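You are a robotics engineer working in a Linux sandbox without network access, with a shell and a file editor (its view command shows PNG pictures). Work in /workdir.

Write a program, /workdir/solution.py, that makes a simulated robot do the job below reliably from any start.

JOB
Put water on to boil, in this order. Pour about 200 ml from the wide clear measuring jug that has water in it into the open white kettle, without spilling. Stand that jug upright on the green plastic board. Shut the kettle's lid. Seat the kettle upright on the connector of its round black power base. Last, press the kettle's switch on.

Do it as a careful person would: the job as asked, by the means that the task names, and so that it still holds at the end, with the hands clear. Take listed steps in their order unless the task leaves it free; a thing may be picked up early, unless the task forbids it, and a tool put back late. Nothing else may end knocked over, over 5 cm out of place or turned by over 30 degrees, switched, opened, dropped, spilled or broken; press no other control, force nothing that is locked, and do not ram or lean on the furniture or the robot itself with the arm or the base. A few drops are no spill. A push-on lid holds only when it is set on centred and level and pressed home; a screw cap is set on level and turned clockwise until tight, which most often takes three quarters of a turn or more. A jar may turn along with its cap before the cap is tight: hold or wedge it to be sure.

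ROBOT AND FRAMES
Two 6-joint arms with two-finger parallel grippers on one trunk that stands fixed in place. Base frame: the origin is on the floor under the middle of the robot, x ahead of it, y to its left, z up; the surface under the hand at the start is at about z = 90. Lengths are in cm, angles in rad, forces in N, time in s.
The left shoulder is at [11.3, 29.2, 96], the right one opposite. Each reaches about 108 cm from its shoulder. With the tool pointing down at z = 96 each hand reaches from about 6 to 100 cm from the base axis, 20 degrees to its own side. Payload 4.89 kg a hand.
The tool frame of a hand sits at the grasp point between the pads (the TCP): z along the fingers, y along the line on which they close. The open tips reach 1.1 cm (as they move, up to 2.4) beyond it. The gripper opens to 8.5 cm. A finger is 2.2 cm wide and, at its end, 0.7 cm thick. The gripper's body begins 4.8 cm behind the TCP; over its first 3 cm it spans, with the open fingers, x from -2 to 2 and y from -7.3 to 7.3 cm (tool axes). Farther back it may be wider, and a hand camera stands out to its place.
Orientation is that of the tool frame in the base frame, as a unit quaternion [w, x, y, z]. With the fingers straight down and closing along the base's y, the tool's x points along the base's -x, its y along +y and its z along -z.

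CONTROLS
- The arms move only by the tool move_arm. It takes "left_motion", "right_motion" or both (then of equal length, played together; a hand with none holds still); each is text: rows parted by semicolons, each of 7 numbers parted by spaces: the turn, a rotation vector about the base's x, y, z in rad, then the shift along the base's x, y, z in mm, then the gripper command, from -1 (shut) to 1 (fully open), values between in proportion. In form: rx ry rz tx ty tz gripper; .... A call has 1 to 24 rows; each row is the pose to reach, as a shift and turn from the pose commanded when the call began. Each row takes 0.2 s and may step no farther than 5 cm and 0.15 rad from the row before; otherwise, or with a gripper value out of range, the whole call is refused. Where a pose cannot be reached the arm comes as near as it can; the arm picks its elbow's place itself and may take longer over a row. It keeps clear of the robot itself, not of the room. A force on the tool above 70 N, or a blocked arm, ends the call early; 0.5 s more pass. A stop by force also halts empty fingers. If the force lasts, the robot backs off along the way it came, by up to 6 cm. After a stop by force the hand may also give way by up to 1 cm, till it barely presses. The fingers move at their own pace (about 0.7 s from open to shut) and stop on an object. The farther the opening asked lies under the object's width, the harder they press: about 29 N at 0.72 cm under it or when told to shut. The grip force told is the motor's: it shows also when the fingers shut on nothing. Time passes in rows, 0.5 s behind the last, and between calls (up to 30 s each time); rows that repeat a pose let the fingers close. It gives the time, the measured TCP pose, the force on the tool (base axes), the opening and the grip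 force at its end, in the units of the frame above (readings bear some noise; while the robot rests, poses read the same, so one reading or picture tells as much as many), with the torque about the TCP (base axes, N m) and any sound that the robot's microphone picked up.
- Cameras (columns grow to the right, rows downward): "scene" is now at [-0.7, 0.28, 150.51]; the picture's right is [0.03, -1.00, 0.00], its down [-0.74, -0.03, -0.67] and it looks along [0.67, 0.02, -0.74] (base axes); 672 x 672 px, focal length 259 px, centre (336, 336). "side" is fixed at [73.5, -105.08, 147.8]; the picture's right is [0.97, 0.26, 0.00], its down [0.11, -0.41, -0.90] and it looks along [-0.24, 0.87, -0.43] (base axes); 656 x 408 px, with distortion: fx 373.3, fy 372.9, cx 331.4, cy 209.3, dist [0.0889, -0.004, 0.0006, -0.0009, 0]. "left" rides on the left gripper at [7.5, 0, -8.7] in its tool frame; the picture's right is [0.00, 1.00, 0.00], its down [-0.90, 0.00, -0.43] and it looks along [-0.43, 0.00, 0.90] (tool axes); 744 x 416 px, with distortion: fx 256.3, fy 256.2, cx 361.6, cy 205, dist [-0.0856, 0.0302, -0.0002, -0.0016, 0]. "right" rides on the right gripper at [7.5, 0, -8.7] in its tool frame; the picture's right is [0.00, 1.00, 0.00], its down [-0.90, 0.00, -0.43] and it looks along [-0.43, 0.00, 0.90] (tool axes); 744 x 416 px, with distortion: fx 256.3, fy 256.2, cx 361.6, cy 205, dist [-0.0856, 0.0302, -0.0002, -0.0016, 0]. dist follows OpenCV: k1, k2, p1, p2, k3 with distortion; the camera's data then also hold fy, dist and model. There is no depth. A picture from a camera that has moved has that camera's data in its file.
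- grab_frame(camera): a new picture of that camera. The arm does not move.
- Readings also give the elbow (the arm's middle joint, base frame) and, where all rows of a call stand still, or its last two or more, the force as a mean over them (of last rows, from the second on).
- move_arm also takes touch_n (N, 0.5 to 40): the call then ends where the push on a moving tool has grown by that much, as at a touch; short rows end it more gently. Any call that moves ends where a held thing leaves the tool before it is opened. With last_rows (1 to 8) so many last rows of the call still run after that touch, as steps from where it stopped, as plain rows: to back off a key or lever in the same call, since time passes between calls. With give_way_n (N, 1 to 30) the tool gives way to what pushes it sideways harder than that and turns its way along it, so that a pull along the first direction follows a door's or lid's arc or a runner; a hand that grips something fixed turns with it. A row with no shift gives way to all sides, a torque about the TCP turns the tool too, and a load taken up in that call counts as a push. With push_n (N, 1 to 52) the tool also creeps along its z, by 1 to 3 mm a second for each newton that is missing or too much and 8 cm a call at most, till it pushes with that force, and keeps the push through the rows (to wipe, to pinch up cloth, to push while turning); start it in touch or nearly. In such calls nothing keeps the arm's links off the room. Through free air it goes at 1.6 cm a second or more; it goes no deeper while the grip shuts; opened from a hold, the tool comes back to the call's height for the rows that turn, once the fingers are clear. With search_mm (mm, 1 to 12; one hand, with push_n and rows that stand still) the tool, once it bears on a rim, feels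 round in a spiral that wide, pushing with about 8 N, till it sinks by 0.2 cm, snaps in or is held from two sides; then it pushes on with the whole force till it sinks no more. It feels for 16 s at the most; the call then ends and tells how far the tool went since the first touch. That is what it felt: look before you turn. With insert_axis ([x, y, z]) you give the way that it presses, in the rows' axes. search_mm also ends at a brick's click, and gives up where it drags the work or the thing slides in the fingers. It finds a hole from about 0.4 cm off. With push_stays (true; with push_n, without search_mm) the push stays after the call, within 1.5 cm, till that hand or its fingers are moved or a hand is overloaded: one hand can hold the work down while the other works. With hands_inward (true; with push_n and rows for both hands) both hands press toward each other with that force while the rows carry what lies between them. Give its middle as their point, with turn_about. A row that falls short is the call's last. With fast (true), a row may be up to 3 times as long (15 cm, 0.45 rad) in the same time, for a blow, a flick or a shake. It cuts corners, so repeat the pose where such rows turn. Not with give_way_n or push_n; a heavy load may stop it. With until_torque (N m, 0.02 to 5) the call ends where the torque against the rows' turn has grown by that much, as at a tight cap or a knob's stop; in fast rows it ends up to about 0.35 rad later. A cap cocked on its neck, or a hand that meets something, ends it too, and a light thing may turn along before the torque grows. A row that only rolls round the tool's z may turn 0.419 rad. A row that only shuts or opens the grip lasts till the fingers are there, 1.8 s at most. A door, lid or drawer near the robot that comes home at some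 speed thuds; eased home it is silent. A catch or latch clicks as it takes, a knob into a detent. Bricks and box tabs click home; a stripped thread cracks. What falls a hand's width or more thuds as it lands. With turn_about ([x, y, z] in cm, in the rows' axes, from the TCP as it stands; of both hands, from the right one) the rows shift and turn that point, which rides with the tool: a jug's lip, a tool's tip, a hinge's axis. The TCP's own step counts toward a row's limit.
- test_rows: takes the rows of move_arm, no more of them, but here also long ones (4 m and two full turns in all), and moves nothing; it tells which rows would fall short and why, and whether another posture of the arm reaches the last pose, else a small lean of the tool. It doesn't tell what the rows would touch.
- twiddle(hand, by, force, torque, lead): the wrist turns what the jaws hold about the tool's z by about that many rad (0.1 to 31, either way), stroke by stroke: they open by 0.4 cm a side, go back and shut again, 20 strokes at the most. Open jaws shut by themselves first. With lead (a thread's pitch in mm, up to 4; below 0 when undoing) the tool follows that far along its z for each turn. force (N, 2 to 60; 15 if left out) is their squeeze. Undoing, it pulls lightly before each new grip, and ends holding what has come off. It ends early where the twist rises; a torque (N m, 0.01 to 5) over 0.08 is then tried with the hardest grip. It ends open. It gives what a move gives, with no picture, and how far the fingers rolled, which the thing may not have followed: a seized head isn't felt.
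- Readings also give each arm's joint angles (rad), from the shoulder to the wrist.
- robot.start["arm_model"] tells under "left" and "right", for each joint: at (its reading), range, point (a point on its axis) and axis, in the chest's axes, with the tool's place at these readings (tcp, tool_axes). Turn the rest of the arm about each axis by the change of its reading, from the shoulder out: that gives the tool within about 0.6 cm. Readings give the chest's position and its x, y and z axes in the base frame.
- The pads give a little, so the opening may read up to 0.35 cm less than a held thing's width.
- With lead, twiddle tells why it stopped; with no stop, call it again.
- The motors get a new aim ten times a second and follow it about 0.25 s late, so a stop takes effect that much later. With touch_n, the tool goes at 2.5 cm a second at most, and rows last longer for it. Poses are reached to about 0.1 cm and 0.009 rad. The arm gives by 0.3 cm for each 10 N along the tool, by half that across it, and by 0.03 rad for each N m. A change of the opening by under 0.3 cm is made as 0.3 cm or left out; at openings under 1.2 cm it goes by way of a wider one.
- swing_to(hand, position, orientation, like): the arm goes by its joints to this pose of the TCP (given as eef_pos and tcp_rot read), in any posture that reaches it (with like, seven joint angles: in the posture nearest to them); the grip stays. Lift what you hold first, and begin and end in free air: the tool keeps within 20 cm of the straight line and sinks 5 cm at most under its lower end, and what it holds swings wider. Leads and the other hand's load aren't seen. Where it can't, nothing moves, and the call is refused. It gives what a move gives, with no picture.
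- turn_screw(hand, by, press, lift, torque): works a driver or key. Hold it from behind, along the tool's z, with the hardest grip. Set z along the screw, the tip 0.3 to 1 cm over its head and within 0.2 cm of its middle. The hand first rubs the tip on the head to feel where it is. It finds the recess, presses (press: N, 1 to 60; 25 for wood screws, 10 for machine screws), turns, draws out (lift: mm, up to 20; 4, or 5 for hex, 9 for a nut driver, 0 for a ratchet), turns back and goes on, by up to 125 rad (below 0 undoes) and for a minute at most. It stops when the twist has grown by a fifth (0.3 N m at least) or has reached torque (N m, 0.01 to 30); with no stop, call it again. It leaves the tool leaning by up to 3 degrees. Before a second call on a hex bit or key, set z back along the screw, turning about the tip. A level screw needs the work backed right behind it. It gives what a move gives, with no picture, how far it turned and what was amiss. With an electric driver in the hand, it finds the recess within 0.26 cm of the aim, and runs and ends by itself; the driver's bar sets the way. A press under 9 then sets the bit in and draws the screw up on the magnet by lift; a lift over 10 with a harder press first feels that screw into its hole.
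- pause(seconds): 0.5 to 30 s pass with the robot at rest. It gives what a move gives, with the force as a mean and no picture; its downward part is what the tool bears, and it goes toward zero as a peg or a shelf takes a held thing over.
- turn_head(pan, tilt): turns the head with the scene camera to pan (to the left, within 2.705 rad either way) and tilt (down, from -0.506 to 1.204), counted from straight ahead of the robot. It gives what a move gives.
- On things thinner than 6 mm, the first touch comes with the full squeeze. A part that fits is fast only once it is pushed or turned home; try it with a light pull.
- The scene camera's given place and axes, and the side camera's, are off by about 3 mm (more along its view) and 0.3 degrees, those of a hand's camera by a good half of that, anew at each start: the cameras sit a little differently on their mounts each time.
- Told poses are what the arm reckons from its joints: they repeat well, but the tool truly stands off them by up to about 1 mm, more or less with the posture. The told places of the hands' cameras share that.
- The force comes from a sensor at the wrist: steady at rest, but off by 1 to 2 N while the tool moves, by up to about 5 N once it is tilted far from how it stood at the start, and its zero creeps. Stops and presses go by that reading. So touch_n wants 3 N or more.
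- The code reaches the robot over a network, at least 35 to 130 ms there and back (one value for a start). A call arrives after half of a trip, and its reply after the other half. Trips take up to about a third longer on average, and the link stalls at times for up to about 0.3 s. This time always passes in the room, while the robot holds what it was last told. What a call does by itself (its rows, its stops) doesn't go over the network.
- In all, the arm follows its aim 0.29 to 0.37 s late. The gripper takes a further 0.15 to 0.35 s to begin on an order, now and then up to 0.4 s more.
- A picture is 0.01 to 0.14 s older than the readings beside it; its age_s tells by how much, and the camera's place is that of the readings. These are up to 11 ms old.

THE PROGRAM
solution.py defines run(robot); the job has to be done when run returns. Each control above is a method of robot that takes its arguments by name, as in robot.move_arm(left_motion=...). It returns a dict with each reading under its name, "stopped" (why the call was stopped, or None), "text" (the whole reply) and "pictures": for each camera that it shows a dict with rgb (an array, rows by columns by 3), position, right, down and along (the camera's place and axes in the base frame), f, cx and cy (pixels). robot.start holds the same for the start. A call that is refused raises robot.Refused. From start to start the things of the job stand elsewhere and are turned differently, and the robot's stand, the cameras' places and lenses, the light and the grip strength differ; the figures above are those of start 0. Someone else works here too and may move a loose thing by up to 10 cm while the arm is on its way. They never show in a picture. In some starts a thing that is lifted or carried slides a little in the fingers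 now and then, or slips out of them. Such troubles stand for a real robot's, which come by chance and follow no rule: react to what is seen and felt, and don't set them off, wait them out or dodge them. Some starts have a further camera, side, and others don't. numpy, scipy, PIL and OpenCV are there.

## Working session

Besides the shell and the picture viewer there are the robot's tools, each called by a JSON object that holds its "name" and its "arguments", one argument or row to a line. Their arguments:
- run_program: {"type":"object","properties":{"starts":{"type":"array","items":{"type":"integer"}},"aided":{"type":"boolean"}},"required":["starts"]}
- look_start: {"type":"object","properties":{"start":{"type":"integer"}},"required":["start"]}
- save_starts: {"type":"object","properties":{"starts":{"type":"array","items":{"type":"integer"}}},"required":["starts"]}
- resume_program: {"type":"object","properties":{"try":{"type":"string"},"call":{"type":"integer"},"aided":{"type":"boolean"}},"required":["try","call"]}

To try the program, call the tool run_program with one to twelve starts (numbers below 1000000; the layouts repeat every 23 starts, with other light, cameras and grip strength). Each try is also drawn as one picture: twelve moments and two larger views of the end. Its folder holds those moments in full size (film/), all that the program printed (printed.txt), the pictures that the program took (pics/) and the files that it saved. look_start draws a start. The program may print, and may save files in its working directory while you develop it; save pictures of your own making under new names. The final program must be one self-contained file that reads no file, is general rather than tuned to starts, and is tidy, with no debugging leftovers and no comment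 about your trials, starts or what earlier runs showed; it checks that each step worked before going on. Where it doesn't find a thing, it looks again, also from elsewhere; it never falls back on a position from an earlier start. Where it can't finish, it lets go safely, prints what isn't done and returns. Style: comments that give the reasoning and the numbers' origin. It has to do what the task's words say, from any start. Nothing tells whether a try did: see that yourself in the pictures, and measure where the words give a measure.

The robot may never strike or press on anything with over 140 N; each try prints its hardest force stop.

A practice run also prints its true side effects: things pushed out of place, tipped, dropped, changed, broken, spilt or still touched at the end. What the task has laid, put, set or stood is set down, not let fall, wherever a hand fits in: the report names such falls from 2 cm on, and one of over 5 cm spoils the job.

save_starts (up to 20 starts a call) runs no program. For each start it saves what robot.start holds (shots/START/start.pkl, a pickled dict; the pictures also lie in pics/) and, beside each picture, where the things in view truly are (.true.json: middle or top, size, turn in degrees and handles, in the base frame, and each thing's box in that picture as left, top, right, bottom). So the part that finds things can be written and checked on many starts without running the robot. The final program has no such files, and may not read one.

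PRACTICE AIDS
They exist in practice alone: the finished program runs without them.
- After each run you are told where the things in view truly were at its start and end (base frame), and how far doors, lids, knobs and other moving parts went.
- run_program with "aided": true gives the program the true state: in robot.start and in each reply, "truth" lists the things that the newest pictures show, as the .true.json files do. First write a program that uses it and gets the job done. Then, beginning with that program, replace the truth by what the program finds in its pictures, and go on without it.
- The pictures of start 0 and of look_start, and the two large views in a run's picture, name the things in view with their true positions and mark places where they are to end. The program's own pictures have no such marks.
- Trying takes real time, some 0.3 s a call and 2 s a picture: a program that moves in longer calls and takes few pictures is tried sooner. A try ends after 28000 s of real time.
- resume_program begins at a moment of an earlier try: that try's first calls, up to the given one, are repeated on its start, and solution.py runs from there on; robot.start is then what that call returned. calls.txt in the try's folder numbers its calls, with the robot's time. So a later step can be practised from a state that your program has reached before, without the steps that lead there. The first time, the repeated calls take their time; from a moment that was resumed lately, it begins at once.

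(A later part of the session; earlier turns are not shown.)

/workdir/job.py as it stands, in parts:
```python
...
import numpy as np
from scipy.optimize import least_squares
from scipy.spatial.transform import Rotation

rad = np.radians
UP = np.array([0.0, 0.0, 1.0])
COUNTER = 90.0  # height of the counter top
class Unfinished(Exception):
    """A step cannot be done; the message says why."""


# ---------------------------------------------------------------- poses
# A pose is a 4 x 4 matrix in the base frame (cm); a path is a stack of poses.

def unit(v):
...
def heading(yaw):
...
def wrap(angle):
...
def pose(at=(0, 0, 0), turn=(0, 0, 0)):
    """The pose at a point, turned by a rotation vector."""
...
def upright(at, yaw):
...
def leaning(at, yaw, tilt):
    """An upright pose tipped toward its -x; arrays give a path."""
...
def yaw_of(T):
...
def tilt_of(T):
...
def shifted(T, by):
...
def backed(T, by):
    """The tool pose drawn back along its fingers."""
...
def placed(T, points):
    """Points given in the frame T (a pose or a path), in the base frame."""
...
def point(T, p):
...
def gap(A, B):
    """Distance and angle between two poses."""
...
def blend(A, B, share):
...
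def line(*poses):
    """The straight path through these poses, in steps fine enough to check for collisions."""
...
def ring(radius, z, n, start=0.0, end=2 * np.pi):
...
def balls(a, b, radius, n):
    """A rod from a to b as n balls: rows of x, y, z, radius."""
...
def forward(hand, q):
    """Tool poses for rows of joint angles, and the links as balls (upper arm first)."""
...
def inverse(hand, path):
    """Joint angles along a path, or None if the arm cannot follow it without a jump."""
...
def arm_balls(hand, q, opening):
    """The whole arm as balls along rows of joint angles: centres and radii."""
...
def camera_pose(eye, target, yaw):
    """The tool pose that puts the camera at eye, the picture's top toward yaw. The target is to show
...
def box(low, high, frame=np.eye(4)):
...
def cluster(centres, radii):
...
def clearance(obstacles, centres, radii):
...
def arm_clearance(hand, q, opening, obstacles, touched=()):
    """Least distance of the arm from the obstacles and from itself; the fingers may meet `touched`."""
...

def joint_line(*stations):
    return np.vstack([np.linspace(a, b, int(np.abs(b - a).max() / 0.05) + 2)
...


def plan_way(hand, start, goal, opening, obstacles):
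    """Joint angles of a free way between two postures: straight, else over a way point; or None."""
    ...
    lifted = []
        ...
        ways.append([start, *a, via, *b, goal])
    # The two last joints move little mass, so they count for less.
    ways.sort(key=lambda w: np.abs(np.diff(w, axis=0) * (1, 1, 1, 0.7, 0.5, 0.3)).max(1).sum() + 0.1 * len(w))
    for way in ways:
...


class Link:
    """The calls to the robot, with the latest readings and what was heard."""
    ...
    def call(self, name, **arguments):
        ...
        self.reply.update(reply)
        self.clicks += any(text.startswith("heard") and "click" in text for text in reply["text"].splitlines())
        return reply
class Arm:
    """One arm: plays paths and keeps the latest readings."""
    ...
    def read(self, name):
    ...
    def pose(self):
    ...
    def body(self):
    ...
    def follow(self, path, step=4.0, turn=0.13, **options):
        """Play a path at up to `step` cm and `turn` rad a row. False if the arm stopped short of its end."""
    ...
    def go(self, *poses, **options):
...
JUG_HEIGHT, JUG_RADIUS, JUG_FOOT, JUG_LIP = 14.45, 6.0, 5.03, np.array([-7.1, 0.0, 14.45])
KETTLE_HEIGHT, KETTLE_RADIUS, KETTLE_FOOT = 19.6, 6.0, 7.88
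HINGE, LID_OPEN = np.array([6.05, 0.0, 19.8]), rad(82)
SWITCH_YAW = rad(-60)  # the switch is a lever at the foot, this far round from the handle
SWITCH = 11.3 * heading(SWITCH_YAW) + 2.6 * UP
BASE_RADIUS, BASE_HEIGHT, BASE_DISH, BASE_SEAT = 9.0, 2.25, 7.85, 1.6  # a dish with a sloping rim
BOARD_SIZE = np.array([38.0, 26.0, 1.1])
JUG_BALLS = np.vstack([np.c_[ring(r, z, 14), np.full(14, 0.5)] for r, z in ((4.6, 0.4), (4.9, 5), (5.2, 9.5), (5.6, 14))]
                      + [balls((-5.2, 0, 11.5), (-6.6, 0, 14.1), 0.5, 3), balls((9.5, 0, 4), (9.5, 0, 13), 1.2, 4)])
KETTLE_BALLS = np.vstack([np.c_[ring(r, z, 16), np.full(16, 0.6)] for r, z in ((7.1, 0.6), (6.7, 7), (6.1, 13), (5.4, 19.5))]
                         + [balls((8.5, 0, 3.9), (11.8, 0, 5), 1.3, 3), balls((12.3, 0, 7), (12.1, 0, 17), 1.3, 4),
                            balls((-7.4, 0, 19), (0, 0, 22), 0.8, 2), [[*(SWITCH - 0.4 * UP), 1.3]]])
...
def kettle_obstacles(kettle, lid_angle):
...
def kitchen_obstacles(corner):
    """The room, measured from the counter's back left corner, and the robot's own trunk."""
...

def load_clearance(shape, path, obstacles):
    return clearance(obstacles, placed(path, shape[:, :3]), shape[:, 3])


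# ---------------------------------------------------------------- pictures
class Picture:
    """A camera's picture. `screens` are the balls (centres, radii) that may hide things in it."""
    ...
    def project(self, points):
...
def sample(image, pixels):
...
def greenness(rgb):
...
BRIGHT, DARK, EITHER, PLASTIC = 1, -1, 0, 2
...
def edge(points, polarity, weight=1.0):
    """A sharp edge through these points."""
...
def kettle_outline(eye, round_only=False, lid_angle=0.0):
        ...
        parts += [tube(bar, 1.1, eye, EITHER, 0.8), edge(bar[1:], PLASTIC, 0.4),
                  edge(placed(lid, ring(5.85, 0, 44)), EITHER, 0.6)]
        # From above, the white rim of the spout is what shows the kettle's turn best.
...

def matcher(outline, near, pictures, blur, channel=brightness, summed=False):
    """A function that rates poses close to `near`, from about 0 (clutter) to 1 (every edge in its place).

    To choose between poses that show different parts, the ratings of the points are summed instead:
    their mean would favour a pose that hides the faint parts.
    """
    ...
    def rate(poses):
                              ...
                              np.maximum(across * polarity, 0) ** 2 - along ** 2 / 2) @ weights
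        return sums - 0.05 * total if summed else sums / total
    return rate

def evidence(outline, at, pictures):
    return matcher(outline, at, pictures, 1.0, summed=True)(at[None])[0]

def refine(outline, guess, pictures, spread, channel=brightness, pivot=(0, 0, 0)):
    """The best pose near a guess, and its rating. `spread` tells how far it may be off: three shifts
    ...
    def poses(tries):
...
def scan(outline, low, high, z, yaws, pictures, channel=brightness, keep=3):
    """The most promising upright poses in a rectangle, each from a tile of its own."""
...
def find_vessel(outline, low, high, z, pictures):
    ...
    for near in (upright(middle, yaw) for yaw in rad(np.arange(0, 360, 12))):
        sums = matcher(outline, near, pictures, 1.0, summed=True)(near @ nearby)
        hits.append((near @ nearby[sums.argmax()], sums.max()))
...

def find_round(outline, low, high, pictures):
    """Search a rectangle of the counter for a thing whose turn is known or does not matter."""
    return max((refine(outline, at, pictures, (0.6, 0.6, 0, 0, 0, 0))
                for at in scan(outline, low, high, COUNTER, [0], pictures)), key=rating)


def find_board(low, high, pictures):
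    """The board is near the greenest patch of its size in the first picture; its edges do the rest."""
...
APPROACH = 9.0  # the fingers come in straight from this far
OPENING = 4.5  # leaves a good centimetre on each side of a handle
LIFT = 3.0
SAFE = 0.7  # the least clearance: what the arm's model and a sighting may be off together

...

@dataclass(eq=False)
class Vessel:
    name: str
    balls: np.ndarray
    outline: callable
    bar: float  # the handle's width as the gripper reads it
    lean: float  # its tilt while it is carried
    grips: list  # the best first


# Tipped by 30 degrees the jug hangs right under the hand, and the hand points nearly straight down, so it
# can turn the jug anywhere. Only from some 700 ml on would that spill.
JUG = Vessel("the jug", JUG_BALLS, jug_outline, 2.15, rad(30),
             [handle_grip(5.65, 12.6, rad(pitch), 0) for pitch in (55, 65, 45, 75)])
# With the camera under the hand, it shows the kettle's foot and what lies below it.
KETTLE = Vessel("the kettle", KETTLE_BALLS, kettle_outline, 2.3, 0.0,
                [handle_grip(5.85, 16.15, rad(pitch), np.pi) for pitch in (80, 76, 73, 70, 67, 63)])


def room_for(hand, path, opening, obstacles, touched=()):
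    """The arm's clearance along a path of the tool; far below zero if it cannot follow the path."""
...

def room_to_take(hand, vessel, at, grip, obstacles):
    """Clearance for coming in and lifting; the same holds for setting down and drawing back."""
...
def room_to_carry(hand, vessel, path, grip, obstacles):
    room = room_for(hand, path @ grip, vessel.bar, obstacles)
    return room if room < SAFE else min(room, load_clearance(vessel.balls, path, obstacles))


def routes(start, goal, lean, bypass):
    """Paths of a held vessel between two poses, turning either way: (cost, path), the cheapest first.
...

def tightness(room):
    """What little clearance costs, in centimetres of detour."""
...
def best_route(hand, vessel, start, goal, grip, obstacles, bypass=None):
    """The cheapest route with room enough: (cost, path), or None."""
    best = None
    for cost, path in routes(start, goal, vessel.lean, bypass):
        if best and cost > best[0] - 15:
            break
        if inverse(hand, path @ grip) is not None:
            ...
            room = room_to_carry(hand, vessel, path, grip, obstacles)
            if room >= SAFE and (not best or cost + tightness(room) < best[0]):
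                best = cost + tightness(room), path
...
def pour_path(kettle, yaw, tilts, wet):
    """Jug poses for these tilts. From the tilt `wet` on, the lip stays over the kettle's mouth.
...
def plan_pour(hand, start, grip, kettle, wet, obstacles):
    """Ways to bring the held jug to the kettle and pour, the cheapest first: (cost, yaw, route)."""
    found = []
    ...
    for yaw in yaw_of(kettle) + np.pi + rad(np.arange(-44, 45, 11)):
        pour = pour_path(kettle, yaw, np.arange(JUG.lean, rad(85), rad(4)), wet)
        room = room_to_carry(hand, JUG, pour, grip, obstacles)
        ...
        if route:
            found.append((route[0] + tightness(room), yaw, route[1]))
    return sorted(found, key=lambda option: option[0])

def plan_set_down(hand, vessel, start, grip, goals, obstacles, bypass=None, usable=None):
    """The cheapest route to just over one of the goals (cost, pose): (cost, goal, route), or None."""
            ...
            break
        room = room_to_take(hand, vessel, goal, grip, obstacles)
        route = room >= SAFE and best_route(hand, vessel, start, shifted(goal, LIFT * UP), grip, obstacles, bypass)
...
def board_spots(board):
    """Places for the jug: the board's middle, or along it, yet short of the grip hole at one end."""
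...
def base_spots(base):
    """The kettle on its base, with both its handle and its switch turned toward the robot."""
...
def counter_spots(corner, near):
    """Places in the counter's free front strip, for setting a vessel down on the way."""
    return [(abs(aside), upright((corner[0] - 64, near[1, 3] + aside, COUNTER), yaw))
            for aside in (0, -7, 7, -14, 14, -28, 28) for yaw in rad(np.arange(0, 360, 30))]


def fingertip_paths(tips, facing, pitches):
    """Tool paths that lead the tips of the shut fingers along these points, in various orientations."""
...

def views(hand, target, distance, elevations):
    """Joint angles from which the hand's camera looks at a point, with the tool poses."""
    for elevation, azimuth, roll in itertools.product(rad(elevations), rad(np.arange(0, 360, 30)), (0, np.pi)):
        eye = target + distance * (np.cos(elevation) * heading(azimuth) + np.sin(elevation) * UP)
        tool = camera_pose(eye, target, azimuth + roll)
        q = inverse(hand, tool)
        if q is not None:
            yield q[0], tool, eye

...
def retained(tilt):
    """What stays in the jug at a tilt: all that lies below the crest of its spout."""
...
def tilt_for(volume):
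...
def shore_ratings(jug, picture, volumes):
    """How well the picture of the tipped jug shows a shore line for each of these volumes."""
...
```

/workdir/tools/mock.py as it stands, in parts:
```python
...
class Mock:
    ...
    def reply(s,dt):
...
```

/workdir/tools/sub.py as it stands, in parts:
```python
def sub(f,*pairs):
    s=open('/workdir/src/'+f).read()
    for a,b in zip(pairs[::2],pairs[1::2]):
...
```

View /workdir/viz/m1.png

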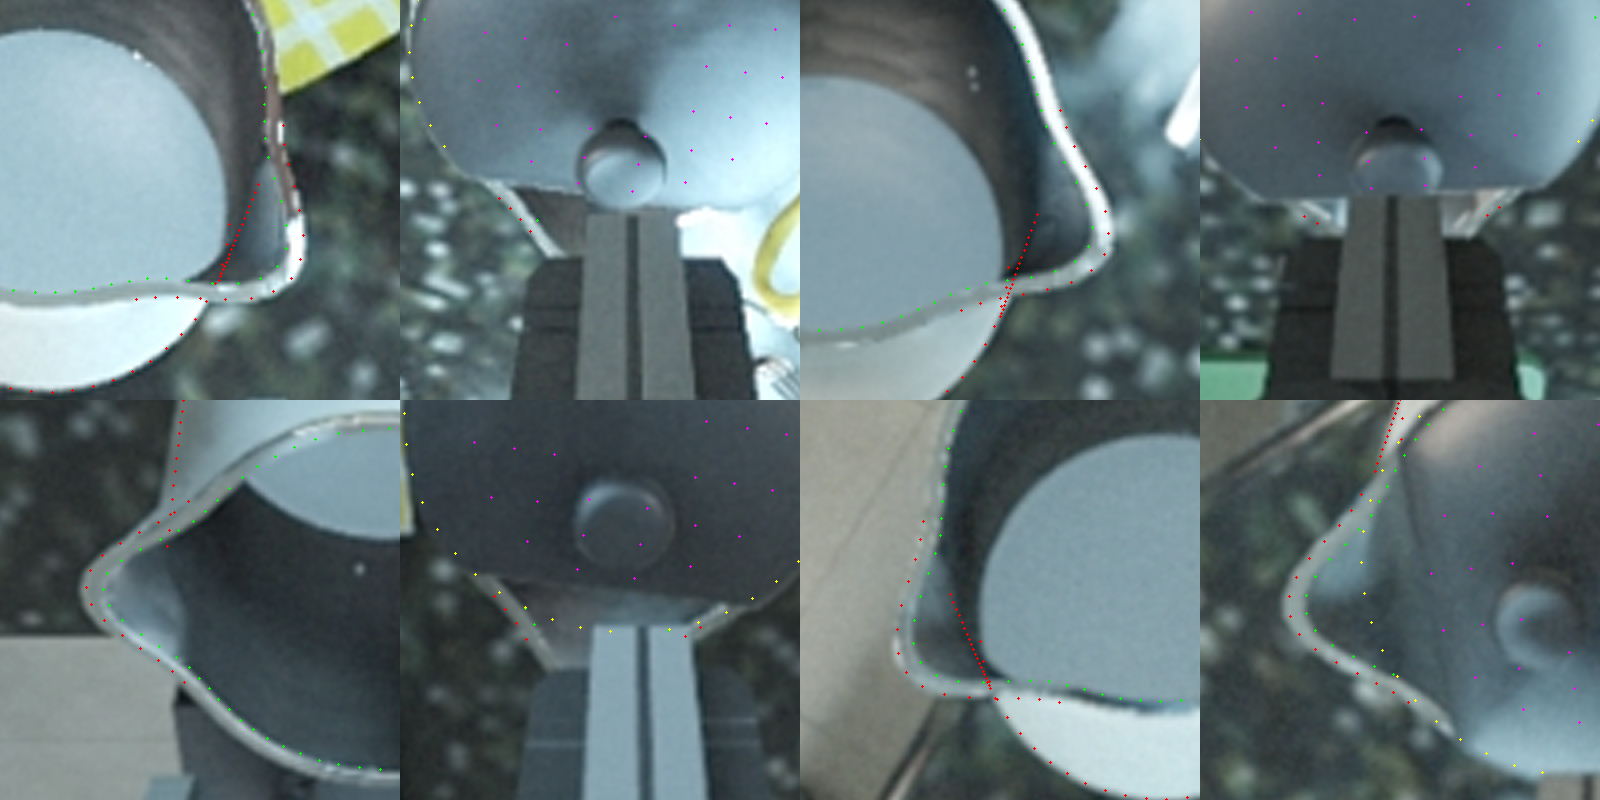

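```bash
cd /workdir; export OMP_NUM_THREADS=1; cp -r src src_old; python - <<'E'
import sys; sys.path[:0]=['tools','.']
from sub import sub
sub('a_geometry.py','from scipy.optimize import least_squares\n','',
'''    """A step cannot be done; the message says why."""
''','''    """A step cannot be done; the message says why."""


class Upset(Unfinished):
    """Something has moved or slipped; the step can begin again from a new look."""
''')
sub('b_arm.py','''self.clicks += any(text.startswith("heard") and "click" in text for text in reply["text"].splitlines())''',
'''self.clicks += sum(text.count("click") for text in reply["text"].splitlines() if text.startswith("heard"))''')
sub('d_vision.py',
'edge(placed(lid, ring(5.85, 0, 44)), EITHER, 0.6)]','edge(placed(lid, ring(5.85, 0, 34, -2.4, 2.4)), EITHER, 0.6)]  # the lid is cut off at the spout',
'channel=brightness, summed=False):','channel=brightness, clutter=None):',
'''    To choose between poses that show different parts, the ratings of the points are summed instead:
    their mean would favour a pose that hides the faint parts.''',
'''    Given the rating to expect of `clutter`, it sums what the points rate above that instead. This serves
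    to choose between poses that show different parts: a mean would favour one that hides the faint parts.''',
'return sums - 0.05 * total if summed else sums / total','return sums / total if clutter is None else sums - clutter * total',
'''def evidence(outline, at, pictures):
    return matcher(outline, at, pictures, 1.0, summed=True)(at[None])[0]''',
'''def evidence(outline, at, pictures, channel=brightness, clutter=0.05):
    return matcher(outline, at, pictures, 1.0, channel, clutter)(at[None])[0]''',
'pictures, 1.0, summed=True)(near @ nearby)','pictures, 1.0, clutter=0.05)(near @ nearby)',
'''def find_round(outline, low, high, pictures):
    """Search a rectangle of the counter for a thing whose turn is known or does not matter."""
    return max((refine(outline, at, pictures, (0.6, 0.6, 0, 0, 0, 0))
                for at in scan(outline, low, high, COUNTER, [0], pictures)), key=rating)''',
'''def find_round(outline, low, high, z, pictures):
    """Search a rectangle for a thing whose turn is known or does not matter."""
    return max((refine(outline, at, pictures, (0.6, 0.6, 0, 0, 0, 0))
                for at in scan(outline, low, high, z, [0], pictures)), key=rating)''')
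s=open('src/d_vision.py').read()
s=s[:s.index('def find_board')]+'''def find_board(outline, low, high, z, pictures):
    """The board is near the greenest patch of its size; its edges do the rest."""
    x, y = np.meshgrid(*map(np.arange, np.subtract(low, 15), np.add(high, 15)))
    grid = np.dstack([x, y, np.full_like(x, z)])
    green = np.max([sample(greenness(picture.rgb), picture.project(grid)) for picture in pictures], 0)
    middle = grid.reshape(-1, 3)[cv2.GaussianBlur(green, (0, 0), 9).argmax(), :2]
    hits = scan(outline, middle - 8, middle + 8, z, rad(np.arange(0, 180, 5)), pictures, greenness)
    return max((refine(outline, at, pictures, (0.7, 0.7, 0, 0, 0, 0.04), greenness) for at in hits), key=rating)


def find_held(outline, expected, pad, picture):
    """The pose of a held vessel. It can slide between the pads and pivot there, in its handle's plane."""
    spread = np.array([0.3, 0.15, 0.3, 0.015, 0.04, 0.015])

    def pivoted(angle, x=0.0, z=0.0):
        return pose(pad + (x, 0, z), (0, angle, 0)) @ pose(-pad)

    nearby = np.array([pivoted(angle, x, z) for angle in rad(np.arange(-4, 5, 2))
                       for x in np.arange(-2, 2.1, 0.4) for z in np.arange(-2.8, 1, 0.4)])
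    hits = []
    for near in (expected @ pivoted(angle) for angle in rad(np.arange(-40, 41, 10))):
        sums = matcher(outline, near, [picture], 2.0, clutter=0.05)(near @ nearby)
        hits.append((near @ nearby[sums.argmax()], sums.max()))
    still, slid = (refine(outline, at, [picture], spread, pivot=pad) for at in (expected, max(hits, key=rating)[0]))
    return slid if evidence(outline, slid[0], [picture]) > evidence(outline, still[0], [picture]) + 2 else still


'''
open('src/d_vision.py','w').write(s)
sub('e_plans.py',
'''@dataclass(eq=False)
class Vessel:
    name: str
    balls: np.ndarray
    outline: callable
    bar: float  # the handle's width as the gripper reads it
''','''@dataclass(eq=False)
class Thing:
    name: str
    outline: callable
    find: callable
    channel: callable
    top: float  # the height at which the cameras aim


@dataclass(eq=False)
class Vessel(Thing):
    balls: np.ndarray
    bar: float  # the handle's width as the gripper reads it
''',
'''JUG = Vessel("the jug", JUG_BALLS, jug_outline, 2.15, rad(30),''','''JUG = Vessel("the jug", jug_outline, find_vessel, brightness, 12, JUG_BALLS, 2.15, rad(30),''',
'''# With the camera under the hand, it shows the kettle's foot and what lies below it.
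KETTLE = Vessel("the kettle", KETTLE_BALLS, kettle_outline, 2.3, 0.0,''',
'''# The steeper the fingers, the better they hold the kettle's 12 N; the flatter, the farther the arm reaches.
# The camera goes under the hand, where it shows the kettle's foot and stays clear of the cupboard.
KETTLE = Vessel("the kettle", kettle_outline, find_vessel, brightness, 15, KETTLE_BALLS, 2.3, 0.0,''',
'''for pitch in (80, 76, 73, 70, 67, 63)])
''','''for pitch in (80, 76, 73, 70, 67, 63)])
BOARD = Thing("the board", board_outline, find_board, greenness, 0)
BASE = Thing("the power base", base_outline, find_round, brightness, 2)
''',
'def room_to_take(hand, vessel, at, grip, obstacles):','def room_to_take(hand, at, grip, obstacles):',
'room = room_to_take(hand, vessel, goal, grip, obstacles)','room = room_to_take(hand, goal, grip, obstacles)',
'''    return room if room < SAFE else min(room, load_clearance(vessel.balls, path, obstacles))''',
'''    return room if room < -9 else min(room, clearance(obstacles, placed(path, vessel.balls[:, :3]), vessel.balls[:, 3]))''')
sub('c_things.py','''def load_clearance(shape, path, obstacles):
    return clearance(obstacles, placed(path, shape[:, :3]), shape[:, 3])


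''','')
s=open('src/e_plans.py').read()
a=s.index('def routes('); b=s.index('def tightness')
s=s[:a]+'''def tracks(a, b, height, bypass):
    """Corner points of ways from a to b at a height: straight, round the point `bypass`, or by the front."""
    def raised(*points):
        return np.array([a, *((x, y, height) for x, y, _ in points), b])

    yield raised(a, b)
    if bypass is not None:
        first, last = (np.arctan2(*(p - bypass)[1::-1]) for p in (a, b))
        short = wrap(last - first)
        for sweep, radius in itertools.product((short, short - 2 * np.pi * np.sign(short)), (18, 24)):
            yield raised(*(bypass + radius * heading(first + sweep * np.linspace(0.2, 0.9, 6))))
    elif abs(a[0] - b[0]) > 15:
        # The gap at the wall is entered and left by the front, on a slope, to stay under the cupboard.
        for short, side in itertools.product((5, 12), (0, 8)):
            lane = np.array([(min(28, abs(a[0] - b[0])), side, 0), (short, side / 2, 0)])
            yield raised(a, *(b - lane)) if b[0] > a[0] else raised(*(a - lane[::-1]), b)


def routes(start, goal, lean, bypass):
    """Paths of a held vessel between two poses, turning either way: (cost, path), the cheapest first."""
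    # Tipping about the middle of the foot lowers its edge, 5 cm out; the vessel rises by as much.
    a, b = (T[:3, 3] + 5 * max(np.sin(lean) - np.sin(tilt_of(T)), 0) * UP for T in (start, goal))
    options = [(0, np.array([a, b]))]
    # The mugs are up to 9.8 cm high. The lower way leaves little room for a slide, so it costs more.
    for dearer, height in ((0, 14.5), (20, 11.5)):
        options += [(dearer, track) for track in tracks(a, b, COUNTER + height + 5 * np.sin(lean), bypass)]
    turn = wrap(yaw_of(goal) - yaw_of(start))
    found = []
    for (dearer, track), sweep in itertools.product(options, (turn, turn - 2 * np.pi * np.sign(turn))):
        marks = np.r_[0, np.cumsum(np.linalg.norm(np.diff(track, axis=0), axis=1) + 1e-6)]
        share = np.linspace(0, 1, int(max(marks[-1] / 2.5, abs(sweep) / 0.1)) + 2)
        at = np.transpose([np.interp(share * marks[-1], marks, axis) for axis in track.T])
        # What slips beyond the counter's front edge, near x = 35, would fall to the floor.
        cost = dearer + marks[-1] + 10 * abs(sweep) + 4 * max(0, 39 - track[:, 0].min())
        found.append((cost, leaning(at, yaw_of(start) + share * sweep, lean)))
    return sorted(found, key=lambda route: route[0])


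'''+s[b:]
open('src/e_plans.py','w').write(s)
sub('e_plans.py',
'''    best = None
    for cost, path in routes(start, goal, vessel.lean, bypass):''','''    best = None
    # After a slide the start itself may be tight; then the route must only not be tighter.
    needed = np.clip(room_to_carry(hand, vessel, start[None], grip, obstacles) - 0.2, -3, SAFE)
    for cost, path in routes(start, goal, vessel.lean, bypass):''',
'if room >= SAFE and (not best or cost + tightness(room) < best[0]):','if room >= needed and (not best or cost + tightness(room) < best[0]):',
'''    """Ways to bring the held jug to the kettle and pour, the cheapest first: (cost, yaw, route)."""''',
'''    """The cheapest way to bring the held jug to the kettle and pour: (cost, yaw, route), or None."""''',
'np.arange(JUG.lean, rad(85), rad(4))','np.linspace(JUG.lean, STEEPEST, 15)',
'''            found.append((route[0] + tightness(room), yaw, route[1]))
    return sorted(found, key=lambda option: option[0])''','''            found.append((route[0] + tightness(room) + 100, yaw, route[1]))  # pouring counts as a metre's way
    return min(found, key=lambda option: option[0], default=None)''',
'''SAFE = 0.7 ''','''STEEPEST = rad(84)  # at this tilt the jug is all but empty
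SAFE = 0.7 ''',
'''    return [(abs(aside), upright((corner[0] - 64, near[1, 3] + aside, COUNTER), yaw))
            for aside in (0, -7, 7, -14, 14, -28, 28) for yaw in rad(np.arange(0, 360, 30))]''',
'''    return [(abs(aside), upright((corner[0] - 64, near[1, 3] + aside, COUNTER), yaw))
            for aside in (0, -7, 7, -14, 14, -28, 28, 42) for yaw in rad(np.arange(0, 360, 30))
            if near[1, 3] + aside < corner[1] - 15]''',
'''def views(''','''def lid_paths(kettle):
    """From behind the open lid, along the arc of a point between its knob and its edge, till it falls."""
    tips = [point(kettle @ pose(HINGE, (0, angle, 0)), (-9.4, 0, 0)) for angle in rad([114, 90, 75, 60])]
    return fingertip_paths([tips[0] + 5 * UP, *tips], yaw_of(kettle) + np.pi, (80, 60))


def lid_pressing_paths(kettle):
    """Down to just over the shut lid, beside its knob."""
    tip = point(kettle, (-2.6, 2.6, KETTLE_HEIGHT + 2.4))
    return fingertip_paths([tip + 5 * UP, tip], yaw_of(kettle) + np.pi, (85, 70))


def switch_paths(kettle):
    """Down to just over the switch, with the fingers slanting in, since the kettle stands right behind it."""
    tip, yaw = point(kettle, SWITCH), yaw_of(kettle) + SWITCH_YAW
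    return fingertip_paths([tip + 7 * UP + 3 * heading(yaw), tip + 1.2 * UP], yaw + np.pi, (70, 60, 80))


def views(''')
E
cat > src/g_job.py <<'E'
# ---------------------------------------------------------------- the robot in the kitchen
# Clutter rates up to about 0.12 on the mean, and sums to 11 above that at most; a thing in view to 20 or more.
CLUTTER, SURE = 0.12, 12
# Where a hand waits, as joint angles: high, and out of the way of the other arm and the head's camera.
PARKED = {"left": np.array([-0.55, -0.45, 1.35, 0.9, np.pi / 2, 0]),
          "right": np.array([-1.0, 0.0, 1.15, 1.15, np.pi / 2, 0])}


def within(A, B, distance, degrees):
    apart, angle = gap(A, B)
    return apart < distance and angle < rad(degrees)


def stayed(was, now):
    """Whether two sightings agree as well as those of different cameras do."""
    return within(was, now, 1.5, 12)


class Worker:
    """Knows where things are, finds them anew, and takes, carries and sets down the vessels."""

    def __init__(self, robot):
        self.link = Link(robot)
        self.left, self.right = Arm(self.link, "left"), Arm(self.link, "right")
        self.corner = None
        self.at = {}  # the things' poses, as last seen
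        self.lid_angle = LID_OPEN
        self.holder = self.held = self.grip = None  # the arm, its vessel and the tool's pose in that

    # ------------------------------------------------------------ moving
    def other(self, arm):
        return self.right if arm is self.left else self.left

    def free_arms(self, near):
        arms = (self.left, self.right) if near[1] > -12 else (self.right, self.left)
        return [arm for arm in arms if arm is not self.holder]

    def obstacles(self, but=None):
        found = kitchen_obstacles(self.corner)
        for vessel, shape, height in ((JUG, jug_obstacles, 15),
                                      (KETTLE, partial(kettle_obstacles, lid_angle=self.lid_angle), 32)):
            if vessel not in self.at:  # then it may stand anywhere along the front
                found.append(box((-77, -150, 0), (-48, 0, height), pose(self.corner)))
            elif vessel is not but:
                found += shape(self.at[vessel])
        return found

    def obstacles_now(self, arm):
        return self.obstacles() + [cluster(*self.other(arm).body())]

    def obstacles_at_work(self, arm, vessel):
        """What is in the way of an arm that handles a vessel; the other arm will be parked by then."""
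        hand = self.other(arm).hand
        centres, radii = arm_balls(hand, PARKED[hand][None], 8.5)
        return self.obstacles(vessel) + [cluster(centres[0], radii)]

    def travel(self, arm, goal):
        """Move an empty hand to these joint angles, round everything known."""
        way = plan_way(arm.hand, arm.joints, goal, arm.opening, self.obstacles_now(arm))
        if way is None or not arm.follow(forward(arm.hand, way)[0]):
            raise Upset(f"the {arm.hand} arm has no free way")

    def park(self, arm):
        if np.abs(arm.joints - PARKED[arm.hand]).max() > 0.05:
            self.travel(arm, PARKED[arm.hand])

    def reach(self, arm, tool):
        goal = inverse(arm.hand, tool)
        if goal is None:
            raise Upset(f"the {arm.hand} arm cannot reach there")
        self.park(self.other(arm))
        self.travel(arm, goal[0])

    # ------------------------------------------------------------ seeing
    def picture(self, camera, reply):
        screens = [self.left.body(), self.right.body()]
        if self.held and camera != self.holder.hand:
            axis = np.linspace(5 * UP, self.held.top * UP, 3)
            screens.append((placed(self.at[self.held], axis), np.full(3, 7.0)))
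        return Picture(reply["pictures"][camera], [np.concatenate(part) for part in zip(*screens)])

    def look(self, camera):
        return self.picture(camera, self.link.call("grab_frame", camera=camera))

    def look_from(self, arm, target, distance, elevations, unlike=()):
        """A picture of a point from the nearest free place away from the earlier ones; none if there is none."""
        obstacles = self.obstacles_now(arm)
        options = sorted(views(arm.hand, target, distance, elevations),
                         key=lambda view: effort(view[0] - arm.joints))
        for q, eye in options:
            sight = np.linspace(eye, target + ring(5, 0, 6), 12)[:7]
            if (all(np.linalg.norm(eye - picture.eye) > distance / 2 for picture in unlike)
                    and clearance(obstacles, sight, 0) > 0
                    and arm_clearance(arm.hand, q[None], 8.5, obstacles) > 3):
                self.travel(arm, q)
                if arm.opening < OPENING:  # shut fingers stand in the middle of the picture
                    arm.grip(OPENING)
                return [self.look(arm.hand)]
        return []

    def outline(self, thing):
        return partial(kettle_outline, lid_angle=self.lid_angle) if thing is KETTLE else thing.outline

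    def region(self, thing):
        """Two corners of where to search: the gap at the wall for the power base, else the counter's front."""
        return self.corner[:2] - (((26, 100), (6, 45)) if thing is BASE else ((76, 140), (48, 10)))

    def at_the_back(self, thing):
        return self.at[thing][0, 3] > self.corner[0] - 33

    def spot(self, thing, pictures, anywhere=False):
        """A standing thing's pose if the pictures leave no doubt of it, else None."""
        outline = self.outline(thing)
        support = partial(evidence, outline, pictures=pictures, channel=thing.channel)
        if anywhere:
            at = thing.find(outline, *self.region(thing), COUNTER + BOARD_SIZE[2] * (thing is BOARD), pictures)[0]
        else:
            # Someone may have moved it by 10 cm. On its base, the kettle may also stand a little askew.
            was, askew = self.at[thing], thing is KETTLE and self.at_the_back(thing)
            at = thing.find(outline, was[:2, 3] - 12, was[:2, 3] + 12, was[2, 3], pictures)[0]
            spread = (0.4, 0.4, 0.3 * askew, 0.04 * askew, 0.04 * askew, 0.04 * (thing is not BASE))
            still = refine(outline, was, pictures, spread, thing.channel)[0]
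            at = at if support(at) > support(still) + 3 else still
        return at if support(at, clutter=CLUTTER) > SURE else None

    def locate(self, thing, pictures):
        """Find a standing thing. While in doubt, look from elsewhere: at its last place, then all over."""
        low, high = self.region(thing)
        aims = [(point(self.at[thing], thing.top * UP), False)] * 2 if thing in self.at else []
        aims += [(np.r_[low + (0.5, share) * (high - low), COUNTER + thing.top], True) for share in (0.5, 0.25, 0.75)]
        looks = ((aim, anywhere, arm) for aim, anywhere in aims for arm in self.free_arms(aim))
        found = self.spot(thing, pictures, thing not in self.at) if pictures else None
        while found is None:
            aim, anywhere, arm = next(looks, (None,) * 3)
            if arm is None:
                raise Unfinished(f"{thing.name} cannot be found standing")
            more = self.look_from(arm, aim, 38, (80, 65, 50), pictures)
            if more:
                pictures = pictures + more
                found = self.spot(thing, more + [self.look("scene")], anywhere)
        self.at[thing] = found

    def look_closely(self, thing, distance=32):
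        """Find a thing anew from close above. The head's picture helps to tell which way it is turned."""
        aim = point(self.at[thing], thing.top * UP)
        close = []
        for arm in self.free_arms(aim):
            close = close or self.look_from(arm, aim, distance, (75, 60))
        self.locate(thing, close + [self.look("scene")])
        if close and not (thing is KETTLE and self.at_the_back(thing)):
            # The hand's camera alone gives the place best, and in the terms of its own arm.
            polished, rated = refine(self.outline(thing), self.at[thing], close, (0.4, 0.4, 0, 0, 0, 0), thing.channel)
            if rated > 0.2:
                self.at[thing] = polished

    def watch(self, thing, pictures, must_see=False):
        """Make sure that the thing which the held vessel is bound for is still there."""
        was, seen = self.at[thing], self.spot(thing, pictures)
        if must_see if seen is None else not stayed(was, seen):
            self.look_closely(thing)
            self.park(self.other(self.holder))
            if not stayed(was, self.at[thing]):
                raise Upset(f"{thing.name} has been moved")

    def holds(self):
        return self.held is not None and abs(self.holder.read("gripper_width") - self.held.bar) < 0.7

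    def check_hold(self):
        """Make sure of the held vessel, and measure how it now sits in the fingers. Gives the picture."""
        arm, vessel = self.holder, self.held
        picture = self.look(arm.hand)
        if not self.holds():
            raise Upset(f"{vessel.name} has slipped out of the fingers")
        at, rated = find_held(self.outline(vessel), arm.pose @ np.linalg.inv(self.grip), self.grip[:3, 3], picture)
        if rated > 0.2:
            grip = np.linalg.inv(at) @ arm.pose
            # A small change is the measure's own scatter, which the mean of old and new lessens.
            self.grip = blend(self.grip, grip, 0.5) if within(self.grip, grip, 0.25, 1.5) else grip
        self.at[vessel] = arm.pose @ np.linalg.inv(self.grip)
        return picture

    # ------------------------------------------------------------ handling
    def take(self, vessel, arm, grip):
        arm.grip(OPENING)
        was = self.at[vessel]
        self.reach(arm, backed(was @ grip, APPROACH))
        self.locate(vessel, [self.look(arm.hand)])
        if not stayed(was, self.at[vessel]):
            raise Upset(f"{vessel.name} has been moved")
        tool = self.at[vessel] @ grip
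        self.reach(arm, backed(tool, APPROACH))
        arm.go(tool, step=0.5, touch_n=6)
        seen, rated = refine(self.outline(vessel), self.at[vessel], [self.look(arm.hand)], (0.2, 0.2, 0, 0, 0, 0.02))
        if rated < CLUTTER or gap(arm.pose, seen @ grip)[0] > 0.8 or abs(arm.grip(0) - vessel.bar) > 0.4:
            self.let_go(arm)
            raise Upset(f"the fingers have missed the handle of {vessel.name}")
        self.holder, self.held, self.grip = arm, vessel, np.linalg.inv(seen) @ arm.pose
        self.lead(line(seen, shifted(seen, LIFT * UP)), step=0.7)
        self.check_hold()

    def lead(self, path, step=2.0, turn=0.08):
        """Lead the held vessel along a path; gently, so that the water stays calm and the grip holds."""
        arm, vessel = self.holder, self.held
        arrived = arm.follow(np.concatenate([arm.pose[None], path[1:] @ self.grip]), step, turn)
        self.at[vessel] = arm.pose @ np.linalg.inv(self.grip)
        if not self.holds():
            raise Upset(f"{vessel.name} has slipped out of the fingers")
        if not arrived:
            raise Upset(f"the arm has stopped short with {vessel.name}")

    def carry(self, route, bound_for=None):
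        """Follow a route in stretches of about 20 cm, with a look at the grip and the goal after each."""
        planned = self.grip
        for first, last in itertools.pairwise(np.linspace(0, len(route) - 1, len(route) // 9 + 2).astype(int)):
            self.lead(route[first:last + 1])
            picture = self.check_hold()
            if not within(planned, self.grip, 0.5, 4):
                raise Upset(f"{self.held.name} has slid in the fingers")
            if bound_for is BASE:  # the kettle hides it from the hand, and in the end from the head too
                self.watch(BASE, [self.look("scene")])
            elif bound_for:
                self.watch(bound_for, [self.look("scene"), picture], must_see=last == len(route) - 1)

    def let_go(self, arm):
        arm.grip(OPENING)
        self.holder = self.held = self.grip = None
        arm.go(backed(arm.pose, APPROACH), step=1.5)

    def set_down(self, goal, route, onto=None):
        """Carry the held vessel to a place, lower it until it bears there, let go, and see that it stands."""
        vessel, arm = self.held, self.holder
        self.carry(route, onto)
        self.lead(line(self.at[vessel], shifted(goal, 2 * UP), shifted(goal, 1.2 * UP)), step=0.7)
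        hanging = arm.read("contact_force")[2]
        # The kettle's first touch may be on the rim or the cord; with most of its weight on it, it settles.
        arm.go(shifted(goal, -1.0 * UP) @ self.grip, step=0.12, touch_n=9 if vessel is KETTLE else 5)
        self.at[vessel] = arm.pose @ np.linalg.inv(self.grip)
        if self.holds() and not self.link.reply["stopped"] and arm.read("contact_force")[2] < hanging + 2.5:
            raise Upset(f"nothing bears {vessel.name}")
        self.let_go(arm)
        self.at[vessel] = goal
        self.locate(vessel, [self.look(arm.hand)])

    def on_board(self, at, margin):
        """Whether a pose is over the board, at least this far from its edges."""
        return (np.abs(point(np.linalg.inv(self.at[BOARD]), at[:3, 3])[:2]) < BOARD_SIZE[:2] / 2 - margin).all()

    def recover(self):
        """Draw the hand back from a vessel that has slipped out; it is to be searched for below."""
        if self.held and not self.holds():
            vessel, lost = self.held, self.at[self.held]
            rise = BASE_SEAT if self.at_the_back(vessel) else BOARD_SIZE[2] * self.on_board(lost, 0)
            self.at[vessel] = upright((*lost[:2, 3], COUNTER + rise), yaw_of(lost))
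            self.let_go(self.holder)

    # ------------------------------------------------------------ planning
    # A plan is a function of the arm, the held vessel's pose and the grip: (cost, goal, route), or None.
    def plan_to(self, vessel, goals, usable=None):
        def plan(arm, start, grip):
            bypass = self.at[KETTLE][:3, 3] if vessel is JUG else None
            obstacles = self.obstacles_at_work(arm, vessel)
            return plan_set_down(arm.hand, vessel, start, grip, goals, obstacles, bypass, usable)
        return plan

    def plan_aside(self, vessel, usable=None):
        spots = [spot for spot in counter_spots(self.corner, self.at[vessel]) if not self.on_board(spot[1], -9)]
        return self.plan_to(vessel, spots, usable)

    def choose_grip(self, vessel, at, plan):
        """The first arm and grip that can take a standing vessel and go on by the plan, or None."""
        for arm, grip in itertools.product(self.free_arms(at[:3, 3]) if not self.held else (self.left, self.right),
                                           vessel.grips):
            if (room_to_take(arm.hand, at, grip, self.obstacles_at_work(arm, vessel)) >= SAFE
                    and plan(arm, shifted(at, LIFT * UP), grip)):
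                return arm, grip
        return None

    def fetch(self, vessel, plan):
        """Get a vessel into a hand so that the plan works, and give its goal and route.

        If need be the vessel is first stood on the counter, where a hand can take it in a better way.
        """
        usable = partial(self.choose_grip, vessel, plan=plan)
        for _ in range(4):
            if not self.held:
                self.look_closely(vessel)
                at = self.at[vessel]
                choice = usable(at) or self.choose_grip(vessel, at, self.plan_aside(vessel, usable))
                if not choice:
                    break
                self.take(vessel, *choice)
            holding = self.holder, self.at[vessel], self.grip
            way = plan(*holding)
            if way and any(within(self.grip, grip, 1.3, 7) for grip in vessel.grips):
                return way[1:]
            # A grip that has slid far is renewed, unless the goal is nearer than a place to do that.
            aside = self.plan_aside(vessel, usable)(*holding)
            if way and (not aside or way[0] < aside[0] + 30):
                return way[1:]
            if not aside:
                break
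            self.set_down(*aside[1:])
        raise Unfinished(f"the arms have no way for {vessel.name}")

    def plan_poke(self, paths, kettle, lid_angles):
        """The arm and the roomiest of these paths, on which only shut fingers meet the kettle; or None."""
        touched = [part for angle in lid_angles for part in kettle_obstacles(kettle, angle)]
        paths = list(paths)
        for arm in (self.left, self.right):
            obstacles = self.obstacles_at_work(arm, KETTLE)
            options = []
            for path in paths:
                room = room_for(arm.hand, path, 0, obstacles, touched)
                if room >= SAFE:
                    far = effort(inverse(arm.hand, path[0])[0] - arm.joints)
                    options.append((len(options) + tightness(room) + 3 * far, path))
            if options:
                return arm, min(options, key=lambda option: option[0])[1]
        return None

    def begin_poke(self, paths, lid_angles):
        """Bring shut fingers to the start of one of these paths at the kettle; gives the arm and the path."""
        was = self.at[KETTLE]
        choice = self.plan_poke(paths, was, lid_angles)
        if not choice:
            raise Unfinished("the fingers cannot get there")
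        arm, path = choice
        arm.grip(0)
        self.reach(arm, path[0])
        seen = self.spot(KETTLE, [self.look(arm.hand)])
        if seen is not None and not stayed(was, seen):
            self.at[KETTLE] = seen
            raise Upset("the kettle has been moved")
        return choice


E
cat > src/h_steps.py <<'E'
# ---------------------------------------------------------------- the job
WANTED = 200.0  # millilitres
TRIES = 12  # for each step; every slide in the fingers takes one


class Job(Worker):
    """The steps. Each can begin again from whatever state an upset has left."""

    def __init__(self, robot):
        super().__init__(robot)
        self.filled = self.water = None  # millilitres in the jug, at first and now
        self.lid_caught = False

    def attempt(self, step):
        for tries_left in reversed(range(TRIES)):
            try:
                return step()
            except Upset as upset:
                self.recover()
                if not tries_left:
                    raise
                print(f"Going on from a new look: {upset}.")

    def survey(self):
        start = self.link.robot.start
        first = [self.picture(camera, start) for camera in ("scene", "left", "right")]
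        # The robot stands within a hand's breadth of the same place before the counter.
        corner, rated = find_round(kitchen_outline, (98, 72), (122, 96), COUNTER, first[:1])
        for pan in (0.3, 0.0, 0.6):
            if rated < 0.17:
                self.link.call("turn_head", pan=pan, tilt=0.65)
                corner, rated = find_round(kitchen_outline, (90, 64), (130, 104), COUNTER, [self.look("scene")])
        if rated < 0.17:
            raise Unfinished("the counter cannot be made out")
        self.corner = corner[:3, 3]
        for thing in (KETTLE, JUG, BOARD):
            if thing not in self.at:
                self.locate(thing, first)
        self.park(self.right)

    # ------------------------------------------------------------ pouring
    def measure_water(self):
        """Read the water's shore line in the tipped jug; at other tilts too, while it is in doubt."""
        volumes = np.arange(10, 500, 2.0)
        ratings = []
        for tilt in JUG.lean + rad([0, 7, -7, 12, 0]):
            jug = self.at[JUG]
            if abs(tilt_of(jug) - tilt) > rad(2):
                rise = 5 * max(np.sin(tilt) - np.sin(tilt_of(jug)), 0)
                self.lead(line(jug, leaning(jug[:3, 3] + rise * UP, yaw_of(jug), tilt)), turn=0.05)
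            self.link.call("pause", seconds=2)  # for the water to come to rest
            picture = self.check_hold()
            ratings.append(shore_ratings(self.at[JUG], picture, volumes))
            # A shore line rates 0.2 or more, the jug's printed scale and reflections 0.11 at most.
            if np.mean(ratings, 0).max() > 0.19 - 0.015 * len(ratings):
                return volumes[np.mean(ratings, 0).argmax()]
        return None

    def wet(self):
        """A tilt safely short of that at which the water runs; the jug is taken as half full till measured."""
        return np.clip(tilt_for(300 if self.water is None else self.water) - rad(8), rad(35), rad(60))

    def way_to_pour(self, arm, start, grip):
        return plan_pour(arm.hand, start, grip, self.at[KETTLE], self.wet(), self.obstacles_at_work(arm, JUG))

    def tip_out(self, yaw, keep):
        """Tip the jug over the kettle until it can hold only `keep` ml, and tip it back."""
        kettle, wet, end = self.at[KETTLE], self.wet(), min(tilt_for(keep), STEEPEST)

        def tip(to, turn):
            self.lead(pour_path(kettle, yaw, np.linspace(tilt_of(self.at[JUG]), to, 20), wet), turn=turn)

        try:
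            tip(wet, 0.04)
            self.watch(KETTLE, [self.look("scene"), self.check_hold()], must_see=True)
            # Under 2 degrees a second keeps the stream thin. Between stretches the grip is measured anew.
            for _ in range(12):
                now = tilt_of(self.at[JUG])
                if now > end - rad(0.4):
                    break
                tip(min(end, now + rad(7)), 0.006)
                self.check_hold()
            self.link.call("pause", seconds=5)  # for the last of it to run over the lip
            self.check_hold()
            self.water = min(self.water, retained(max(tilt_of(self.at[JUG]), end)))
        finally:
            if self.holds():
                tip(wet, 0.04)
                tip(JUG.lean, 0.06)

    def pour(self):
        if self.filled is None:
            self.fetch(JUG, self.way_to_pour)
            self.filled = self.water = self.measure_water()
            if self.filled is None:
                raise Unfinished("the water in the jug cannot be made out")
        keep = max(self.filled - WANTED, 0)
        for _ in range(3):
            yaw, route = self.fetch(JUG, self.way_to_pour)
            self.carry(route, KETTLE)
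            self.tip_out(yaw, keep)
            # A rest of under 25 ml hardly reaches the wall; then what the tilt has left has to do.
            self.water = self.water > 25 and self.measure_water() or self.water
            short = WANTED - (self.filled - self.water)
            if short < 18 or keep <= 0:
                break
            keep -= short
        print(f"Poured about {self.filled - self.water:.0f} of {self.filled:.0f} ml.")
        if abs(short) > 40:
            print("Not done as asked: that is not about 200 ml.")

    def stand_jug_on_board(self):
        self.set_down(*self.fetch(JUG, self.plan_to(JUG, board_spots(self.at[BOARD]))), BOARD)
        if not self.on_board(self.at[JUG], JUG_FOOT + 1):
            raise Upset("the jug does not stand well on the board")

    # ------------------------------------------------------------ the kettle
    def see_lid(self, picture):
        """Tell by a picture whether the lid is up or down."""
        def support(angle):
            outline = partial(kettle_outline, lid_angle=angle)
            return evidence(outline, refine(outline, self.at[KETTLE], [picture], (0.3, 0.3, 0, 0, 0, 0.03))[0], [picture])
        self.lid_angle = max((LID_OPEN, 0.0), key=support)

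    def shut_lid(self):
        """Push the lid over. It falls shut and its catch clicks; without a click it is pressed home."""
        self.look_closely(KETTLE)
        clicks = self.link.clicks
        if self.lid_angle:
            arm, path = self.begin_poke(lid_paths(self.at[KETTLE]), rad([82, 60]))
            arm.follow(path, step=0.5, touch_n=6)
            self.link.call("pause", seconds=1)
            arm.go(shifted(arm.pose, 4 * UP))
            self.see_lid(self.look(arm.hand))
            if self.link.clicks > clicks:
                self.lid_angle = 0.0
            elif self.lid_angle:
                raise Upset("the lid is still up")
        if self.link.clicks == clicks:
            arm, path = self.begin_poke(lid_pressing_paths(self.at[KETTLE]), [0.0])
            arm.go(shifted(path[-1], -2.5 * UP), step=0.2, touch_n=15)
            pressed = self.link.reply["stopped"]
            arm.go(path[0], step=1)
            if not pressed:
                self.lid_angle = LID_OPEN
                raise Upset("the lid is not down")

    def seat_kettle(self):
        if BASE not in self.at:
            if self.held or self.at_the_back(KETTLE):  # it has been badly seated, and hides the base
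                self.set_down(*self.fetch(KETTLE, self.plan_aside(KETTLE)))
            self.locate(BASE, [])
        if not self.held and not self.at_the_back(KETTLE):
            self.look_closely(BASE, 25)
        goal, route = self.fetch(KETTLE, self.plan_to(KETTLE, base_spots(self.at[BASE]),
                                                      lambda at: self.plan_poke(switch_paths(at), at, [0.0])))
        self.set_down(goal, route, BASE)
        # The dish leaves the foot 0.6 cm of play, and a cord that lies in it tilts the kettle by up to 5 degrees.
        if not within(goal, self.at[KETTLE], 1.6, 10):
            del self.at[BASE]
            raise Upset("the kettle does not sit in the middle of its base")

    def press_switch(self):
        """The switch clicks as it goes down. Off the connector it does not stay, and clicks again."""
        if BASE not in self.at:
            self.attempt(self.seat_kettle)
        arm, path = self.begin_poke(switch_paths(self.at[KETTLE]), [0.0])
        clicks = self.link.clicks
        arm.follow(path, step=0.5, touch_n=5)
        arm.go(shifted(path[-1], -2.8 * UP), step=0.1, touch_n=9)
        arm.go(path[-1], path[0], step=1)
        self.link.call("pause", seconds=2)
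        if self.link.clicks == clicks:
            self.look_closely(KETTLE)
            raise Upset("the switch has not gone down")
        if (self.link.clicks - clicks) % 2 == 0:
            del self.at[BASE]
            raise Upset("the switch has sprung back, so the kettle is not on the connector")

    def withdraw(self):
        """Stand down what is still held, and take both hands away."""
        if self.held:
            way = self.plan_aside(self.held)(self.holder, self.at[self.held], self.grip)
            if not way:
                raise Unfinished(f"there is no safe place for {self.held.name}")
            self.set_down(*way[1:])
        if self.corner is not None:
            self.park(self.left)
            self.park(self.right)


def run(robot):
    job = Job(robot)
    steps = [("finding the things", job.survey), ("pouring the water", job.pour),
             ("standing the jug on the board", job.stand_jug_on_board), ("shutting the lid", job.shut_lid),
             ("seating the kettle", job.seat_kettle), ("pressing the switch", job.press_switch)]
    try:
        while steps:
            job.attempt(steps[0][1])
            del steps[0]
        print("The kettle is on.")
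    except Unfinished as reason:
        print(f"Not done, since {reason}: {', '.join(name for name, _ in steps)}.")
    try:
        job.attempt(job.withdraw)
    except Unfinished as reason:
        print(f"The hands are not clear, since {reason}.")
E
python - <<'E'
import sys; sys.path[:0]=['tools','.']
from sub import sub
sub('e_plans.py','''    """Joint angles from which the hand's camera looks at a point, with the tool poses."""''','''    """Joint angles from which the hand's camera looks at a point, with the camera's places."""''',
'''        tool = camera_pose(eye, target, azimuth + roll)
        q = inverse(hand, tool)
        if q is not None:
            yield q[0], tool, eye''','''        q = inverse(hand, camera_pose(eye, target, azimuth + roll))
        if q is not None:
            yield q[0], eye''')
sub('b_arm.py','''def joint_line(''','''def effort(turns):
    """What turns of the joints cost; the last ones move little mass, so they count for less."""
    return np.abs(turns * np.array([1, 1, 1, 0.7, 0.5, 0.3])).max(-1).sum()


def joint_line(''','''    # The two last joints move little mass, so they count for less.
    ways.sort(key=lambda w: np.abs(np.diff(w, axis=0) * (1, 1, 1, 0.7, 0.5, 0.3)).max(1).sum() + 0.1 * len(w))''','''    ways.sort(key=lambda way: effort(np.diff(way, axis=0)) + 0.1 * len(way))''')
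sub('h_steps.py','''        self.lid_caught = False
''','')
E
./build.sh; python -m pyflakes job.py 2>&1 | head; python -c "import job"
```

```text
python3.13: No module named pyflakes
```

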